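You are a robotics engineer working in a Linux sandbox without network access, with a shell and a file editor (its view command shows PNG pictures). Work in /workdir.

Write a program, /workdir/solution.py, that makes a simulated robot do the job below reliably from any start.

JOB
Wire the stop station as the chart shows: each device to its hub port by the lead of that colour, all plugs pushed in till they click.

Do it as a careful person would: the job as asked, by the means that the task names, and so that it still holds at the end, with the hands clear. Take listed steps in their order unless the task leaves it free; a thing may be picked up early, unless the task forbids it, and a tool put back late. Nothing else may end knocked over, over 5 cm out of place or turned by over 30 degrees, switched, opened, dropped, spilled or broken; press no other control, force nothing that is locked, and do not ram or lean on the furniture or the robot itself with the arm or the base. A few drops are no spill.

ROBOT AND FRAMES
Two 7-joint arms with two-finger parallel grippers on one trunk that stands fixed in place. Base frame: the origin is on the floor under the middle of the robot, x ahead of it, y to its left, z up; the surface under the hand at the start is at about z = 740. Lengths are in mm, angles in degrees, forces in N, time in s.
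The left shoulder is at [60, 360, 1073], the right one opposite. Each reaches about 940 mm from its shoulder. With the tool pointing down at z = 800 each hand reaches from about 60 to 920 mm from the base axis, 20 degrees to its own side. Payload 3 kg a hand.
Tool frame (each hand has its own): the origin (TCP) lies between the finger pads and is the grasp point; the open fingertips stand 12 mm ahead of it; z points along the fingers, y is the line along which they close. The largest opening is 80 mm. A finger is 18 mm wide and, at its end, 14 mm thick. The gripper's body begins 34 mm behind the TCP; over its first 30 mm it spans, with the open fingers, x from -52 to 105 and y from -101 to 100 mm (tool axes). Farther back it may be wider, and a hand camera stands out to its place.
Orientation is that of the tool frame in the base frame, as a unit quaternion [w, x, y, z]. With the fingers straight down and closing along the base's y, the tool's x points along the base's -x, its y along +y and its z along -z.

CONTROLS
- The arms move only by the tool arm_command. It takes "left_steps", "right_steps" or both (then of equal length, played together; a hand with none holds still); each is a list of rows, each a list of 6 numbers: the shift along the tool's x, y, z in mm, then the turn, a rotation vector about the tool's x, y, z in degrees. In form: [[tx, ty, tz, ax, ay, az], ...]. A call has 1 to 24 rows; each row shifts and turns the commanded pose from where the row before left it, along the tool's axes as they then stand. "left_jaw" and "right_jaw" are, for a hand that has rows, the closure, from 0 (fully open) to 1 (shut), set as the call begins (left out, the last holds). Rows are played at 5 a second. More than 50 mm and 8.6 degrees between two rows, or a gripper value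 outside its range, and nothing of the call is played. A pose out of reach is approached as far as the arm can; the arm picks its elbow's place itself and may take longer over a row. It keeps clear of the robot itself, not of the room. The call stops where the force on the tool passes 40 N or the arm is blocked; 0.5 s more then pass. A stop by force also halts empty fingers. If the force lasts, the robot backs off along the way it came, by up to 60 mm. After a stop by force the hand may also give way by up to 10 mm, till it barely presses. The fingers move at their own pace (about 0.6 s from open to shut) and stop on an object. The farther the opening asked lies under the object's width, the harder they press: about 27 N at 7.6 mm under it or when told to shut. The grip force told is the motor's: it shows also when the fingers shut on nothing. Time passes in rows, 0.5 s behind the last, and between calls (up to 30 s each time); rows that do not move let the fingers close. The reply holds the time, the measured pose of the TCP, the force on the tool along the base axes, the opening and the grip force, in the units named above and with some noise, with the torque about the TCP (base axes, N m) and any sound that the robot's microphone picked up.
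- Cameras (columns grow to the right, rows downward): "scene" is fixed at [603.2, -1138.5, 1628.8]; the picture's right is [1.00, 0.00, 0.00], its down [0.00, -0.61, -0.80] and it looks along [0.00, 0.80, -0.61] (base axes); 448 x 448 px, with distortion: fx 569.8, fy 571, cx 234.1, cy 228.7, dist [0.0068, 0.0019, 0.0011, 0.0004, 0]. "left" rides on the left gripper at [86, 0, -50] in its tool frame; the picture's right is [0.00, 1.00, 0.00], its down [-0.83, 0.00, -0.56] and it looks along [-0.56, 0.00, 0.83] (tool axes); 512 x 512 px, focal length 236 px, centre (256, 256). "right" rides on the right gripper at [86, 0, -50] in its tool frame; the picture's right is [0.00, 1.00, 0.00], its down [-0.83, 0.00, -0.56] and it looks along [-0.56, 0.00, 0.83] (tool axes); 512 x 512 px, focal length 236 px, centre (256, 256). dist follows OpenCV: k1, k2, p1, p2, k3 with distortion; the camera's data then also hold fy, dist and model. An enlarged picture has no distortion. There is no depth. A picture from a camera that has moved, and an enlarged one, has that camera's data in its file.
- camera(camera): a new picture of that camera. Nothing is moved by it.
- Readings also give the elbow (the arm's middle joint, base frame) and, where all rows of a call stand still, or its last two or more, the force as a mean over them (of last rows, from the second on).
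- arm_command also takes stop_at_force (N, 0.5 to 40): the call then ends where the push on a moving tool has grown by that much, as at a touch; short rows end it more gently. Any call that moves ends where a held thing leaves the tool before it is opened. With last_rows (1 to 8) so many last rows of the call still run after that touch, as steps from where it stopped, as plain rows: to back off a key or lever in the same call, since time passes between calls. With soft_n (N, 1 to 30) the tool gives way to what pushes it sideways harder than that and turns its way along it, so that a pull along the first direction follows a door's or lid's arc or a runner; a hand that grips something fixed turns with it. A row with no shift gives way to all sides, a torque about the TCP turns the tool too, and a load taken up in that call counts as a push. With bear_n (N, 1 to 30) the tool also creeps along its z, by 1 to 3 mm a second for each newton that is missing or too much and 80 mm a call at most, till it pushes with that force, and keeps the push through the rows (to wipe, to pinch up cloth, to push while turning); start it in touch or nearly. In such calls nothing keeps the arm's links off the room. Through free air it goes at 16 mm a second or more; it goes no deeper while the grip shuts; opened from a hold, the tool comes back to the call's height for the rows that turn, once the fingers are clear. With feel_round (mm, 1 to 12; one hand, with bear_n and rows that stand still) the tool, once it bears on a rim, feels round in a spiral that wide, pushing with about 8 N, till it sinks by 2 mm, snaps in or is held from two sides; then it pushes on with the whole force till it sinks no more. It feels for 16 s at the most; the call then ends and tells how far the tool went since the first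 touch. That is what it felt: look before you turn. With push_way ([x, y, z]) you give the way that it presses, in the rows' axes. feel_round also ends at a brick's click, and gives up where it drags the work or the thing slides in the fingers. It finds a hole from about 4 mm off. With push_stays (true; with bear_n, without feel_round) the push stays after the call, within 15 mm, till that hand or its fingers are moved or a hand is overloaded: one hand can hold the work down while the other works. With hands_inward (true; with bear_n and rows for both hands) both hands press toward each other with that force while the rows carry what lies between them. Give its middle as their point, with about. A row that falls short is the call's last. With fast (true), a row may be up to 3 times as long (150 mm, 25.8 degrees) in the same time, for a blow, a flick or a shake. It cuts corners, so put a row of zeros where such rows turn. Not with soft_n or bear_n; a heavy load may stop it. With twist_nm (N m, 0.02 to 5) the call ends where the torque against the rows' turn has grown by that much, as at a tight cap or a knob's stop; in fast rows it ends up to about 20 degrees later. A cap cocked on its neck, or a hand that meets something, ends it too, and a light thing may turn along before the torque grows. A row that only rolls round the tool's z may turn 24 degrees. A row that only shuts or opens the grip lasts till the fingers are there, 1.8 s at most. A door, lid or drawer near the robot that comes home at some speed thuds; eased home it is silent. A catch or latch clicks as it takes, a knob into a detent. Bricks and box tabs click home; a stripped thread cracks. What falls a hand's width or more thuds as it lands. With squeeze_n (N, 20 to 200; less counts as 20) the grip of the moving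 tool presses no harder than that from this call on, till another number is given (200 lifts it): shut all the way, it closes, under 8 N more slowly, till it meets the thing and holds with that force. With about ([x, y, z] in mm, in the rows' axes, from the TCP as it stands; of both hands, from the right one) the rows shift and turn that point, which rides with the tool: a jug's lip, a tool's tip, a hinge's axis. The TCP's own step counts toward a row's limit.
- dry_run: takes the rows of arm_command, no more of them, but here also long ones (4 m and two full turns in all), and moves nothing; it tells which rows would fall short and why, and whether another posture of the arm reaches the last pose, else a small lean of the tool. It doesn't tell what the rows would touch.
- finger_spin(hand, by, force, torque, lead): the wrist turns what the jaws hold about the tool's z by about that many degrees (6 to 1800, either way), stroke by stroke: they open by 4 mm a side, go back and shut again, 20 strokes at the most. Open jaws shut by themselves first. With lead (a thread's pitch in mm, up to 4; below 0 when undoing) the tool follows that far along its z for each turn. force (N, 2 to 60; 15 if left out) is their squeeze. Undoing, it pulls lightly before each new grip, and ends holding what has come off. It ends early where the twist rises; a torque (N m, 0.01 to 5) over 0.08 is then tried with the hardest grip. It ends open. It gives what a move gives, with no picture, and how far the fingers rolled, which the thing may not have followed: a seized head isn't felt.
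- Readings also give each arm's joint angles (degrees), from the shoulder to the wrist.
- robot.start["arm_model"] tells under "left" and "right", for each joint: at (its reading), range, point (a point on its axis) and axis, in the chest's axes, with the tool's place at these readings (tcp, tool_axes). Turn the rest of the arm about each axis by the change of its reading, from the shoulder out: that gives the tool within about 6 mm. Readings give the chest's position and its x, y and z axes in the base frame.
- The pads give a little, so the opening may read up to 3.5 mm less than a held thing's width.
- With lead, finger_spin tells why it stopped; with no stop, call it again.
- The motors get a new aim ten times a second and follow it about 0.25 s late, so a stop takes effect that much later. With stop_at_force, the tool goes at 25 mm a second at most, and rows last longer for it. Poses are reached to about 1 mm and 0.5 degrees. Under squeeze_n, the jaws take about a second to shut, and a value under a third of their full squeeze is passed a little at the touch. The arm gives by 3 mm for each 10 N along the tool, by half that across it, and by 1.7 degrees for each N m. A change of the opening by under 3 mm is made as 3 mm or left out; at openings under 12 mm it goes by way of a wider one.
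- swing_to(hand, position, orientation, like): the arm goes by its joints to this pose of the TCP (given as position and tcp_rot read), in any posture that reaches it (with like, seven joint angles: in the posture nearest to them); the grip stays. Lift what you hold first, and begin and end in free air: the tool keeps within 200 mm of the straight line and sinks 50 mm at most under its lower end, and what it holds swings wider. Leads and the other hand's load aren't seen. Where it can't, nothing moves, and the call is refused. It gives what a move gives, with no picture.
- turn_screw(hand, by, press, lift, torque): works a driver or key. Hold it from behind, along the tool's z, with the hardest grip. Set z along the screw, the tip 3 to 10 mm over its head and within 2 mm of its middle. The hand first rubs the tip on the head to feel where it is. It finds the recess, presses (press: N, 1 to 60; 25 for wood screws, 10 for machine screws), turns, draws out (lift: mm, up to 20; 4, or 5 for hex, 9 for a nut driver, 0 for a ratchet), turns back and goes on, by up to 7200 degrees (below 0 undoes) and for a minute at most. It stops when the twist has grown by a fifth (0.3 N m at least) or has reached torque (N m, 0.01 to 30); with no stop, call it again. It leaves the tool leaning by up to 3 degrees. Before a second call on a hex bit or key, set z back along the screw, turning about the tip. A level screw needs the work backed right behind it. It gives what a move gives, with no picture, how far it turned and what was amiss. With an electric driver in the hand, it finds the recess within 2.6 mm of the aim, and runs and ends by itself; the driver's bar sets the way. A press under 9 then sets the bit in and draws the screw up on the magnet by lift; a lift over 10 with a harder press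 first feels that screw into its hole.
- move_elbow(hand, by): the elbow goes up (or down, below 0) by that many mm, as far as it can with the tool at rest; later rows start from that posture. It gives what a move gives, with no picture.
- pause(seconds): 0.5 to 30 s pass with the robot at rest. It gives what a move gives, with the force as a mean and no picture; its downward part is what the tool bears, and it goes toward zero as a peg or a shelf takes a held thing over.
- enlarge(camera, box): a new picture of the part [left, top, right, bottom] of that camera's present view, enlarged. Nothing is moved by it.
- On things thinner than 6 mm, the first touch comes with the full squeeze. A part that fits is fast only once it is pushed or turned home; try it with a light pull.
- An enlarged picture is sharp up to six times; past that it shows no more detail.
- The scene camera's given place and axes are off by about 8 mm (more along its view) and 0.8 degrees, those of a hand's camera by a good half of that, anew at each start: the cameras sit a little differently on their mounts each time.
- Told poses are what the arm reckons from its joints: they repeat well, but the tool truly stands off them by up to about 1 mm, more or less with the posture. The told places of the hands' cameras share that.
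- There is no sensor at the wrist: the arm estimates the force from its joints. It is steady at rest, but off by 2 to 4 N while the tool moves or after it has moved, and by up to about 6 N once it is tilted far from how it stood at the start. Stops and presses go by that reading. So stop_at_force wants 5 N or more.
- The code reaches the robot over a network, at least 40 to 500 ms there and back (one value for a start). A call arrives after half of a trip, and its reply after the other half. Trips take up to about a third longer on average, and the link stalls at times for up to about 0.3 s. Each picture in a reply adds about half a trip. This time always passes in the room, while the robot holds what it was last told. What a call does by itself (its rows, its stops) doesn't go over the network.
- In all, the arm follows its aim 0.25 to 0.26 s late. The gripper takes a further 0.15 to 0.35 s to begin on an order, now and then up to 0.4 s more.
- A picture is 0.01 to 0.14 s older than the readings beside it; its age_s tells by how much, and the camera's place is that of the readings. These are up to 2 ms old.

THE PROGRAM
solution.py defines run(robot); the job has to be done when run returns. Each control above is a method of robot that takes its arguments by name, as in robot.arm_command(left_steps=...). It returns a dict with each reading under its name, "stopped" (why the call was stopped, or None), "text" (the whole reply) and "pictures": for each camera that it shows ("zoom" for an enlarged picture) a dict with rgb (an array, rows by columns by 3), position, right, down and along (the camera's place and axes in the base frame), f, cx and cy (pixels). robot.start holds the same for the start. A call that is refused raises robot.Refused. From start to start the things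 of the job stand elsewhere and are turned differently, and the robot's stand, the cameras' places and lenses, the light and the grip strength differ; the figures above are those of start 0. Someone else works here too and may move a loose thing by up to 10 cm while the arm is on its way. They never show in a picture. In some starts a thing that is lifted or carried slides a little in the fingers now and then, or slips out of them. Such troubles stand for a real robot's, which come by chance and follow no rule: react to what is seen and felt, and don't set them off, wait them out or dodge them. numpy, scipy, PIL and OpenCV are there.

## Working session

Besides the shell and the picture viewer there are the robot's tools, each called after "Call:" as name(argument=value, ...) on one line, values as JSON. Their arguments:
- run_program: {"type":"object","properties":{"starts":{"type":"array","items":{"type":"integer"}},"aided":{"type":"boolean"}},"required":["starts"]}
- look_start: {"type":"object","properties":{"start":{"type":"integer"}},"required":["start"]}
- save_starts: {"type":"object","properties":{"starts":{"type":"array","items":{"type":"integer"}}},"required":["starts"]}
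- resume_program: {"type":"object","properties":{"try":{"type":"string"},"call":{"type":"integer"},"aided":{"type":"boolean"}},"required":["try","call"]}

Start 0 reads:
t: 0.0
left_position: [549.7, 266.7, 1110.6]
left_tcp_rot: [-0.001, 0.0, 1.0, 0.0]
left_wrist_force: [0.0, 0.0, 0.0]
left_wrist_torque: [0.0, 0.0, 0.0]
left_width: 80.1
left_grasp_force: 0.1
left_joint angles: [6.3, -10.0, 4.3, 124.0, 0.8, 66.0, 10.1]
left_elbow: [85.0, 351.0, 1398.9]
right_position: [592.4, -250.8, 1106.1]
right_tcp_rot: [0.0, 0.001, 1.0, 0.0]
right_wrist_force: [0.0, 0.0, 0.0]
right_wrist_torque: [0.0, 0.0, 0.0]
right_width: 80.1
right_grasp_force: 0.0
right_joint angles: [6.6, -2.2, 4.9, 115.8, 0.2, 66.3, 11.6]
right_elbow: [128.9, -345.2, 1391.7]
chest position: [0.0, 0.1, 1073.1]
chest axes: [[1.0, -0.0002, 0.0], [0.0002, 1.0, 0.0], [0.0, 0.0, 1.0]]
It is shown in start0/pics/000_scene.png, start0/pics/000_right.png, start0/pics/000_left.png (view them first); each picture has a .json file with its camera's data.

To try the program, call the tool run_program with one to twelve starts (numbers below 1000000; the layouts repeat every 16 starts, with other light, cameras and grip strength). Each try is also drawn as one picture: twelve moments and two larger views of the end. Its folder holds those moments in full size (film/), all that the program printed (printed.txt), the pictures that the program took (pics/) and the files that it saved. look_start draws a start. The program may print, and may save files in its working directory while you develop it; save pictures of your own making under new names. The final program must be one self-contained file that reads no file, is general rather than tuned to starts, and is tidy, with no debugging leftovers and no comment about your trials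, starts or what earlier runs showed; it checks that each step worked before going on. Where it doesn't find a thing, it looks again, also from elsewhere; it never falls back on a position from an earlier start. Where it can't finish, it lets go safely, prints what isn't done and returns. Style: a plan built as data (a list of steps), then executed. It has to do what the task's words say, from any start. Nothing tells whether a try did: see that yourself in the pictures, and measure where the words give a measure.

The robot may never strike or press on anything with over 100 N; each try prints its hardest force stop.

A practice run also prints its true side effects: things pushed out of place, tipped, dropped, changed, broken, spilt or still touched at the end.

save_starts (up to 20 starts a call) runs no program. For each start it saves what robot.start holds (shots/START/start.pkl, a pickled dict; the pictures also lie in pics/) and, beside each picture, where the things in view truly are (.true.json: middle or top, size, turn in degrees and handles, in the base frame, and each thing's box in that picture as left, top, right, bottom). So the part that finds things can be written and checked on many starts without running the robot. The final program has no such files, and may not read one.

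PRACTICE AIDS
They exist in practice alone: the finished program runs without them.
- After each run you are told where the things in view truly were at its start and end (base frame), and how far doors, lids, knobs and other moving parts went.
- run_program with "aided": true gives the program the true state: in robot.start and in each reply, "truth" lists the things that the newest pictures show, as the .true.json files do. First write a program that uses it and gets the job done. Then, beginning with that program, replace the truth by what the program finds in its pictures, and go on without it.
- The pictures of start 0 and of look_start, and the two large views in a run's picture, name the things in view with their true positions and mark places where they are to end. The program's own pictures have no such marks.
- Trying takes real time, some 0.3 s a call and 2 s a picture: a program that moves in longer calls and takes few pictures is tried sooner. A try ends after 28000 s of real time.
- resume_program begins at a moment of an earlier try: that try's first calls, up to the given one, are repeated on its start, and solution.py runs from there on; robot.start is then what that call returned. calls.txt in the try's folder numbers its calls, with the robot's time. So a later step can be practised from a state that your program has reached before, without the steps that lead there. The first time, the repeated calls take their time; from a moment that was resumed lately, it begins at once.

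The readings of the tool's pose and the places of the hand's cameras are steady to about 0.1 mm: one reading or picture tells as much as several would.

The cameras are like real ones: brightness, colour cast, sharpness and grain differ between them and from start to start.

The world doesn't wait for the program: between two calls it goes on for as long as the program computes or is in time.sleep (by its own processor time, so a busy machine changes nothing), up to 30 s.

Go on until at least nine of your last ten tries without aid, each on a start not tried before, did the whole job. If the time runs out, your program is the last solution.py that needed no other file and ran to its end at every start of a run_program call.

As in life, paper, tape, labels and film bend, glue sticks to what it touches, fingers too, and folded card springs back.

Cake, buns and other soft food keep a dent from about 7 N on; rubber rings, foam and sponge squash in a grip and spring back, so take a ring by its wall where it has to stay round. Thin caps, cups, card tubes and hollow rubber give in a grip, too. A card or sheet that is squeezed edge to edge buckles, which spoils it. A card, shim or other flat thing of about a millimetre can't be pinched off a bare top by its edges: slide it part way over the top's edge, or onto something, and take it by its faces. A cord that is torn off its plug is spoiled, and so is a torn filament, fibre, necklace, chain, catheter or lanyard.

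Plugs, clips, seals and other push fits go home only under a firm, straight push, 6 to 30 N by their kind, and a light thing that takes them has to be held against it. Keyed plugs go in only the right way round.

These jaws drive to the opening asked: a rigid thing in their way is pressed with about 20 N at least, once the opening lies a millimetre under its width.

```bash
cd /workdir; ls -laR . | head -50; cat start0/pics/*.json; nproc; free -g; python3 -V
```

```text
.:
total 16
drwxr-xr-x  4 agent agent 4096 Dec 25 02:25 .
drwxr-xr-x 22 root  root  4096 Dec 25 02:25 ..
drwxr-xr-x  2 agent agent 4096 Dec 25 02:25 pics
drwxr-xr-x  3 agent agent 4096 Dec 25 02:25 start0

./pics:
total 8
drwxr-xr-x 2 agent agent 4096 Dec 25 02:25 .
drwxr-xr-x 4 agent agent 4096 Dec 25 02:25 ..

./start0:
total 12
drwxr-xr-x 3 agent agent 4096 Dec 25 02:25 .
drwxr-xr-x 4 agent agent 4096 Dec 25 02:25 ..
drwxr-xr-x 2 agent agent 4096 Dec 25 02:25 pics

./start0/pics:
total 1056
drwxr-xr-x 2 agent agent   4096 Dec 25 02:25 .
drwxr-xr-x 3 agent agent   4096 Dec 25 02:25 ..
-rw-r--r-- 1 agent agent    194 Jan  1  1970 000_left.json
-rw-r--r-- 1 agent agent 363610 Jan  1  1970 000_left.png
-rw-r--r-- 1 agent agent    195 Jan  1  1970 000_right.json
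-rw-r--r-- 1 agent agent 379528 Jan  1  1970 000_right.png
-rw-r--r-- 1 agent agent    261 Jan  1  1970 000_scene.json
-rw-r--r-- 1 agent agent 313707 Jan  1  1970 000_scene.png
{"position": [463.4, 265.8, 1160.1], "right": [0.0009, 1.0, -0.0002], "down": [0.8276, -0.0006, 0.5614], "along": [0.5614, -0.0007, -0.8276], "f": 236.4, "cx": 256.0, "cy": 256.0, "age_s": 0.11}{"position": [506.5, -249.9, 1156.6], "right": [0.0031, 1.0, 0.0004], "down": [0.8265, -0.0028, 0.5629], "along": [0.5629, -0.0014, -0.8265], "f": 236.4, "cx": 256.0, "cy": 256.0, "age_s": 0.132}{"position": [603.2, -1138.5, 1628.8], "right": [1.0, 0.0, 0.0], "down": [0.0, -0.6063, -0.7952], "along": [0.0, 0.7952, -0.6063], "f": 569.8, "cx": 234.1, "cy": 228.7, "fy": 571.0, "dist": [0.0068, 0.0019, 0.0011, 0.0004, 0], "model": "radial", "age_s": 0.134}2
               total        used        free      shared  buff/cache   available
Mem:               3           0           3           0           0           3
Swap:              0           0           0
Python 3.13.15
```

View /workdir/start0/pics/000_scene.png

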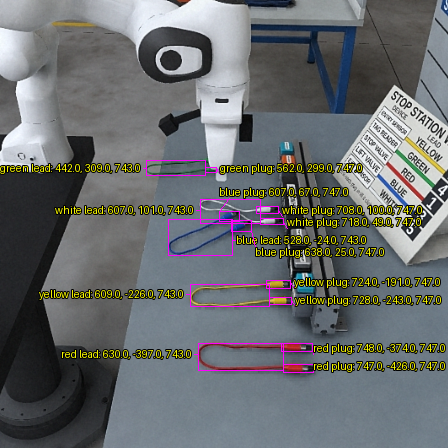

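View /workdir/start0/pics/000_left.png

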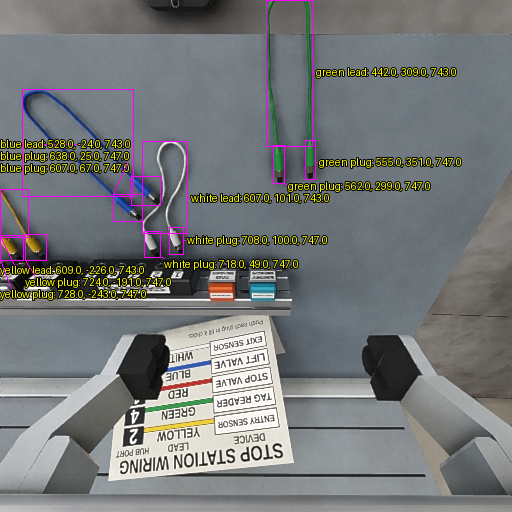

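View /workdir/start0/pics/000_right.png

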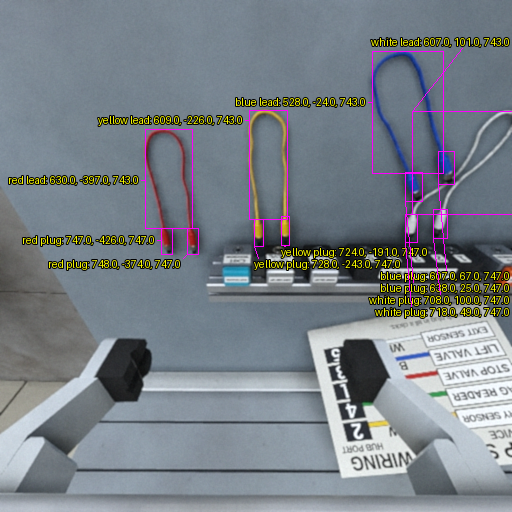

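Call:
save_starts(starts=[0,1,2,3,4,5,6,7,8,9,10,11,12,13,14,15])

```text
shots/0: start.pkl, pics/000_scene.true.json, pics/000_right.true.json, pics/000_left.true.json
shots/1: start.pkl, pics/000_scene.true.json, pics/000_right.true.json, pics/000_left.true.json
shots/2: start.pkl, pics/000_scene.true.json, pics/000_right.true.json, pics/000_left.true.json
shots/3: start.pkl, pics/000_scene.true.json, pics/000_right.true.json, pics/000_left.true.json
shots/4: start.pkl, pics/000_scene.true.json, pics/000_right.true.json, pics/000_left.true.json
shots/5: start.pkl, pics/000_scene.true.json, pics/000_right.true.json, pics/000_left.true.json
shots/6: start.pkl, pics/000_scene.true.json, pics/000_right.true.json, pics/000_left.true.json
shots/7: start.pkl, pics/000_scene.true.json, pics/000_right.true.json, pics/000_left.true.json
shots/8: start.pkl, pics/000_scene.true.json, pics/000_right.true.json, pics/000_left.true.json
shots/9: start.pkl, pics/000_scene.true.json, pics/000_right.true.json, pics/000_left.true.json
shots/10: start.pkl, pics/000_scene.true.json, pics/000_right.true.json, pics/000_left.true.json
shots/11: start.pkl, pics/000_scene.true.json, pics/000_right.true.json, pics/000_left.true.json
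shots/12: start.pkl, pics/000_scene.true.json, pics/000_right.true.json, pics/000_left.true.json
shots/13: start.pkl, pics/000_scene.true.json, pics/000_right.true.json, pics/000_left.true.json
shots/14: start.pkl, pics/000_scene.true.json, pics/000_right.true.json, pics/000_left.true.json
shots/15: start.pkl, pics/000_scene.true.json, pics/000_right.true.json, pics/000_left.true.json
```

```bash
cd /workdir; ls -R shots/0; cat shots/0/pics/*.true.json; python3 -c "
import pickle
d=pickle.load(open('shots/0/start.pkl','rb'))
for k,v in d.items():
    if k=='pictures':
        for c,p in v.items(): print(c,{a:(b if a!='rgb' else b.shape) for a,b in p.items()})
    else: print(k,v)
"; pip list 2>/dev/null; fc-list | head -30
```

```text
shots/0:
pics
start.pkl

shots/0/pics:
000_left.json
000_left.png
000_left.true.json
000_right.json
000_right.png
000_right.true.json
000_scene.json
000_scene.png
000_scene.true.json
{"time_s": 0.0, "things": [{"name": "yellow lead", "centre": [609.0, -226.0, 743.0], "corners": [[701.0, -245.0, 747.0], [697.0, -193.0, 747.0], [539.0, -208.0, 742.0], [533.0, -248.0, 742.0]], "top_z": 747.0, "box": [0, 189, 28, 237]}, {"name": "yellow plug", "centre": [724.0, -191.0, 747.0], "size": [15.0, 15.0, 59.0], "yaw": -86.0, "tilt": 90, "foot_top_z": [740.0, 755.0], "box": [25, 234, 46, 260]}, {"name": "yellow plug", "centre": [728.0, -243.0, 747.0], "size": [15.0, 15.0, 59.0], "yaw": -86.0, "tilt": 90, "foot_top_z": [740.0, 755.0], "box": [0, 235, 23, 260]}, {"name": "green lead", "centre": [442.0, 309.0, 743.0], "corners": [[535.0, 296.0, 747.0], [528.0, 347.0, 747.0], [363.0, 314.0, 741.0], [374.0, 280.0, 742.0]], "top_z": 747.0, "box": [266, 0, 312, 146]}, {"name": "green plug", "centre": [555.0, 351.0, 747.0], "size": [15.0, 15.0, 59.0], "yaw":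 -82.0, "tilt": 90, "foot_top_z": [740.0, 755.0], "box": [305, 140, 315, 179]}, {"name": "green plug", "centre": [562.0, 299.0, 747.0], "size": [15.0, 15.0, 59.0], "yaw": -82.0, "tilt": 90, "foot_top_z": [740.0, 755.0], "box": [273, 145, 284, 183]}, {"name": "red lead", "centre": [630.0, -397.0, 743.0], "corners": [[720.0, -373.0, 747.0], [561.0, -372.0, 742.0], [560.0, -413.0, 742.0], [719.0, -426.0, 747.0]], "top_z": 747.0}, {"name": "red plug", "centre": [748.0, -374.0, 747.0], "size": [15.0, 15.0, 59.0], "yaw": -91.0, "tilt": 90, "foot_top_z": [740.0, 755.0]}, {"name": "red plug", "centre": [747.0, -426.0, 747.0], "size": [15.0, 15.0, 59.0], "yaw": -91.0, "tilt": 90, "foot_top_z": [740.0, 755.0]}, {"name": "blue lead", "centre": [528.0, -24.0, 743.0], "corners": [[616.0, 9.0, 747.0], [585.0, 50.0, 747.0], [462.0, -47.0, 742.0], [481.0, -83.0, 742.0]], "top_z": 747.0, "box": [22, 89, 133, 196]}, {"name": "blue plug", "centre": [607.0, 67.0, 747.0], "size": [15.0, 15.0, 59.0], "yaw": -54.0, "tilt": 90, "foot_top_z": [740.0, 755.0], "box": [131, 176, 160, 205]}, {"name": "blue plug", "centre": [638.0, 25.0, 747.0], "size": [15.0, 15.0, 59.0], "yaw": -53.0, "tilt": 90, "foot_top_z": [740.0, 755.0], "box": [113, 194, 142, 221]}, {"name": "white lead", "centre": [607.0, 101.0, 743.0], "corners": [[681.0, 95.0, 747.0], [542.0, 144.0, 742.0], [529.0, 120.0, 742.0], [691.0, 44.0, 747.0]], "top_z": 747.0, "box": [142, 141, 187, 233]}, {"name": "white plug", "centre": [708.0, 100.0, 747.0], "size": [15.0, 15.0, 59.0], "yaw": -79.0, "tilt": 90, "foot_top_z": [740.0, 755.0], "box": [169, 227, 183, 254]}, {"name": "white plug", "centre": [718.0, 49.0, 747.0], "size": [15.0, 15.0, 59.0], "yaw": -79.0, "tilt": 90, "foot_top_z": [740.0, 755.0], "box": [144, 231, 160, 257]}]}{"time_s":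 0.0, "things": [{"name": "yellow lead", "centre": [609.0, -226.0, 743.0], "corners": [[701.0, -245.0, 747.0], [697.0, -193.0, 747.0], [539.0, -208.0, 742.0], [533.0, -248.0, 742.0]], "top_z": 747.0, "box": [249, 110, 287, 219]}, {"name": "yellow plug", "centre": [724.0, -191.0, 747.0], "size": [15.0, 15.0, 59.0], "yaw": -86.0, "tilt": 90, "foot_top_z": [740.0, 755.0], "box": [281, 216, 289, 245]}, {"name": "yellow plug", "centre": [728.0, -243.0, 747.0], "size": [15.0, 15.0, 59.0], "yaw": -86.0, "tilt": 90, "foot_top_z": [740.0, 755.0], "box": [254, 219, 263, 246]}, {"name": "green lead", "centre": [442.0, 309.0, 743.0], "corners": [[535.0, 296.0, 747.0], [528.0, 347.0, 747.0], [363.0, 314.0, 741.0], [374.0, 280.0, 742.0]], "top_z": 747.0}, {"name": "green plug", "centre": [555.0, 351.0, 747.0], "size": [15.0, 15.0, 59.0], "yaw": -82.0, "tilt": 90, "foot_top_z": [740.0, 755.0]}, {"name": "green plug", "centre": [562.0, 299.0, 747.0], "size": [15.0, 15.0, 59.0], "yaw": -82.0, "tilt": 90, "foot_top_z": [740.0, 755.0]}, {"name": "red lead", "centre": [630.0, -397.0, 743.0], "corners": [[720.0, -373.0, 747.0], [561.0, -372.0, 742.0], [560.0, -413.0, 742.0], [719.0, -426.0, 747.0]], "top_z": 747.0, "box": [145, 129, 192, 228]}, {"name": "red plug", "centre": [748.0, -374.0, 747.0], "size": [15.0, 15.0, 59.0], "yaw": -91.0, "tilt": 90, "foot_top_z": [740.0, 755.0], "box": [187, 228, 198, 254]}, {"name": "red plug", "centre": [747.0, -426.0, 747.0], "size": [15.0, 15.0, 59.0], "yaw": -91.0, "tilt": 90, "foot_top_z": [740.0, 755.0], "box": [161, 228, 172, 254]}, {"name": "blue lead", "centre": [528.0, -24.0, 743.0], "corners": [[616.0, 9.0, 747.0], [585.0, 50.0, 747.0], [462.0, -47.0, 742.0], [481.0, -83.0, 742.0]], "top_z": 747.0, "box": [372, 51, 443, 173]}, {"name": "blue plug",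 "centre": [607.0, 67.0, 747.0], "size": [15.0, 15.0, 59.0], "yaw": -54.0, "tilt": 90, "foot_top_z": [740.0, 755.0], "box": [438, 151, 454, 184]}, {"name": "blue plug", "centre": [638.0, 25.0, 747.0], "size": [15.0, 15.0, 59.0], "yaw": -53.0, "tilt": 90, "foot_top_z": [740.0, 755.0], "box": [405, 172, 422, 201]}, {"name": "white lead", "centre": [607.0, 101.0, 743.0], "corners": [[681.0, 95.0, 747.0], [542.0, 144.0, 742.0], [529.0, 120.0, 742.0], [691.0, 44.0, 747.0]], "top_z": 747.0, "box": [412, 111, 512, 214]}, {"name": "white plug", "centre": [708.0, 100.0, 747.0], "size": [15.0, 15.0, 59.0], "yaw": -79.0, "tilt": 90, "foot_top_z": [740.0, 755.0], "box": [433, 209, 447, 238]}, {"name": "white plug", "centre": [718.0, 49.0, 747.0], "size": [15.0, 15.0, 59.0], "yaw": -79.0, "tilt": 90, "foot_top_z": [740.0, 755.0], "box": [405, 214, 417, 242]}]}{"time_s": 0.0, "things": [{"name": "yellow lead", "centre": [609.0, -226.0, 743.0], "corners": [[701.0, -245.0, 747.0], [697.0, -193.0, 747.0], [539.0, -208.0, 742.0], [533.0, -248.0, 742.0]], "top_z": 747.0, "box": [190, 284, 269, 306]}, {"name": "yellow plug", "centre": [724.0, -191.0, 747.0], "size": [15.0, 15.0, 59.0], "yaw": -86.0, "tilt": 90, "foot_top_z": [740.0, 755.0], "box": [266, 280, 290, 288]}, {"name": "yellow plug", "centre": [728.0, -243.0, 747.0], "size": [15.0, 15.0, 59.0], "yaw": -86.0, "tilt": 90, "foot_top_z": [740.0, 755.0], "box": [269, 297, 291, 304]}, {"name": "green lead", "centre": [442.0, 309.0, 743.0], "corners": [[535.0, 296.0, 747.0], [528.0, 347.0, 747.0], [363.0, 314.0, 741.0], [374.0, 280.0, 742.0]], "top_z": 747.0, "box": [146, 160, 205, 175]}, {"name": "green plug", "centre": [555.0, 351.0, 747.0], "size": [15.0, 15.0, 59.0], "yaw": -82.0, "tilt": 90, "foot_top_z": [740.0, 755.0]}, {"name": "green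 plug", "centre": [562.0, 299.0, 747.0], "size": [15.0, 15.0, 59.0], "yaw": -82.0, "tilt": 90, "foot_top_z": [740.0, 755.0], "box": [205, 167, 216, 172]}, {"name": "red lead", "centre": [630.0, -397.0, 743.0], "corners": [[720.0, -373.0, 747.0], [561.0, -372.0, 742.0], [560.0, -413.0, 742.0], [719.0, -426.0, 747.0]], "top_z": 747.0, "box": [198, 343, 283, 370]}, {"name": "red plug", "centre": [748.0, -374.0, 747.0], "size": [15.0, 15.0, 59.0], "yaw": -91.0, "tilt": 90, "foot_top_z": [740.0, 755.0], "box": [281, 343, 312, 351]}, {"name": "red plug", "centre": [747.0, -426.0, 747.0], "size": [15.0, 15.0, 59.0], "yaw": -91.0, "tilt": 90, "foot_top_z": [740.0, 755.0], "box": [283, 364, 313, 372]}, {"name": "blue lead", "centre": [528.0, -24.0, 743.0], "corners": [[616.0, 9.0, 747.0], [585.0, 50.0, 747.0], [462.0, -47.0, 742.0], [481.0, -83.0, 742.0]], "top_z": 747.0, "box": [168, 219, 232, 255]}, {"name": "blue plug", "centre": [607.0, 67.0, 747.0], "size": [15.0, 15.0, 59.0], "yaw": -54.0, "tilt": 90, "foot_top_z": [740.0, 755.0], "box": [219, 211, 239, 221]}, {"name": "blue plug", "centre": [638.0, 25.0, 747.0], "size": [15.0, 15.0, 59.0], "yaw": -53.0, "tilt": 90, "foot_top_z": [740.0, 755.0], "box": [231, 220, 251, 231]}, {"name": "white lead", "centre": [607.0, 101.0, 743.0], "corners": [[681.0, 95.0, 747.0], [542.0, 144.0, 742.0], [529.0, 120.0, 742.0], [691.0, 44.0, 747.0]], "top_z": 747.0, "box": [200, 199, 260, 223]}, {"name": "white plug", "centre": [708.0, 100.0, 747.0], "size": [15.0, 15.0, 59.0], "yaw": -79.0, "tilt": 90, "foot_top_z": [740.0, 755.0], "box": [256, 206, 278, 213]}, {"name": "white plug", "centre": [718.0, 49.0, 747.0], "size": [15.0, 15.0, 59.0], "yaw": -79.0, "tilt": 90, "foot_top_z": [740.0, 755.0], "box": [260, 218, 283, 224]}]}stopped None
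text t: 0.0
left_position: [549.7, 266.7, 1110.6]
left_tcp_rot: [-0.001, 0.0, 1.0, 0.0]
left_wrist_force: [0.0, 0.0, 0.0]
left_wrist_torque: [0.0, 0.0, 0.0]
left_width: 80.1
left_grasp_force: 0.1
left_joint angles: [6.3, -10.0, 4.3, 124.0, 0.8, 66.0, 10.1]
left_elbow: [85.0, 351.0, 1398.9]
right_position: [592.4, -250.8, 1106.1]
right_tcp_rot: [0.0, 0.001, 1.0, 0.0]
right_wrist_force: [0.0, 0.0, 0.0]
right_wrist_torque: [0.0, 0.0, 0.0]
right_width: 80.1
right_grasp_force: 0.0
right_joint angles: [6.6, -2.2, 4.9, 115.8, 0.2, 66.3, 11.6]
right_elbow: [128.9, -345.2, 1391.7]
chest position: [0.0, 0.1, 1073.1]
chest axes: [[1.0, -0.0002, 0.0], [0.0002, 1.0, 0.0], [0.0, 0.0, 1.0]]
t 0.0
left_position [549.7, 266.7, 1110.6]
left_tcp_rot [-0.001, 0.0, 1.0, 0.0]
left_wrist_force [0.0, 0.0, 0.0]
left_wrist_torque [0.0, 0.0, 0.0]
left_width 80.1
left_grasp_force 0.1
left_joint angles [6.3, -10.0, 4.3, 124.0, 0.8, 66.0, 10.1]
left_elbow [85.0, 351.0, 1398.9]
right_position [592.4, -250.8, 1106.1]
right_tcp_rot [0.0, 0.001, 1.0, 0.0]
right_wrist_force [0.0, 0.0, 0.0]
right_wrist_torque [0.0, 0.0, 0.0]
right_width 80.1
right_grasp_force 0.0
right_joint angles [6.6, -2.2, 4.9, 115.8, 0.2, 66.3, 11.6]
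right_elbow [128.9, -345.2, 1391.7]
chest position [0.0, 0.1, 1073.1]
chest axes [[1.0, -0.0002, 0.0], [0.0002, 1.0, 0.0], [0.0, 0.0, 1.0]]
scene {'position': array([  603.2, -1138.5,  1628.8]), 'right': array([1., 0., 0.]), 'down': array([ 0.    , -0.6063, -0.7952]), 'along': array([ 0.    ,  0.7952, -0.6063]), 'f': 569.8, 'cx': 234.1, 'cy': 228.7, 'fy': 571.0, 'dist': array([0.0068, 0.0019, 0.0011, 0.0004, 0.    ]), 'model': 'radial', 'age_s': 0.134, 'rgb': (448, 448, 3)}
right {'position': array([ 506.5, -249.9, 1156.6]), 'right': array([3.1e-03, 1.0e+00, 4.0e-04]), 'down': array([ 0.8265, -0.0028,  0.5629]), 'along': array([ 0.5629, -0.0014, -0.8265]), 'f': 236.4, 'cx': 256.0, 'cy': 256.0, 'age_s': 0.132, 'rgb': (512, 512, 3)}
left {'position': array([ 463.4,  265.8, 1160.1]), 'right': array([ 9.e-04,  1.e+00, -2.e-04]), 'down': array([ 8.276e-01, -6.000e-04,  5.614e-01]), 'along': array([ 5.614e-01, -7.000e-04, -8.276e-01]), 'f': 236.4, 'cx': 256.0, 'cy': 256.0, 'age_s': 0.11, 'rgb': (512, 512, 3)}
arm_model {'left': {'at': [6.28, -10.04, 4.25, 124.03, 0.83, 66.05, 10.11], 'range': [[-164.0, 164.0], [-99.0, 99.0], [-164.0, 164.0], [6.0, 174.0], [-164.0, 164.0], [-33.0, 179.0], [-209.0, 119.0]], 'point': [[60.0, 360.0, 0.0], [60.0, 360.0, 0.0], [5.2, 366.0, 311.2], [85.1, 351.1, 325.5], [463.2, 282.3, 244.6], [463.2, 282.3, 244.6], [549.7, 266.8, 137.5]], 'axis': [[0.0, 0.0, -1.0], [0.1093, 0.994, 0.0], [0.1733, -0.0191, -0.9847], [0.1816, 0.9833, 0.0129], [-0.8992, 0.1607, 0.407], [0.1758, 0.9844, -0.0003], [0.0011, 0.0001, 1.0]], 'slides': [False, False, False, False, False, False, False], 'tcp': [549.6, 266.8, 37.5], 'tool_axes': [[-1.0, 0.0003, 0.0011], [0.0003, 1.0, -0.0001], [-0.0011, -0.0001, -1.0]]}, 'right': {'at': [6.63, -2.15, 4.9, 115.81, 0.22, 66.31, 11.58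], 'range': [[-164.0, 164.0], [-99.0, 99.0], [-164.0, 164.0], [6.0, 174.0], [-164.0, 164.0], [-33.0, 179.0], [-209.0, 119.0]], 'point': [[60.0, -360.0, 0.0], [60.0, -360.0, 0.0], [48.2, -361.4, 315.8], [129.0, -344.9, 318.9], [506.1, -268.2, 240.3], [506.1, -268.2, 240.3], [592.4, -250.7, 133.3]], 'axis': [[0.0, 0.0, 1.0], [-0.1155, 0.9933, 0.0], [-0.0373, -0.0043, 0.9993], [-0.1999, 0.9798, -0.0032], [0.8977, 0.1818, -0.4014], [-0.1984, 0.9801, 0.0003], [0.0003, 0.0003, -1.0]], 'slides': [False, False, False, False, False, False, False], 'tcp': [592.4, -250.7, 33.3], 'tool_axes': [[-1.0, 0.0023, -0.0003], [0.0023, 1.0, 0.0003], [0.0003, 0.0003, -1.0]]}}bash: fc-list: command not found
```

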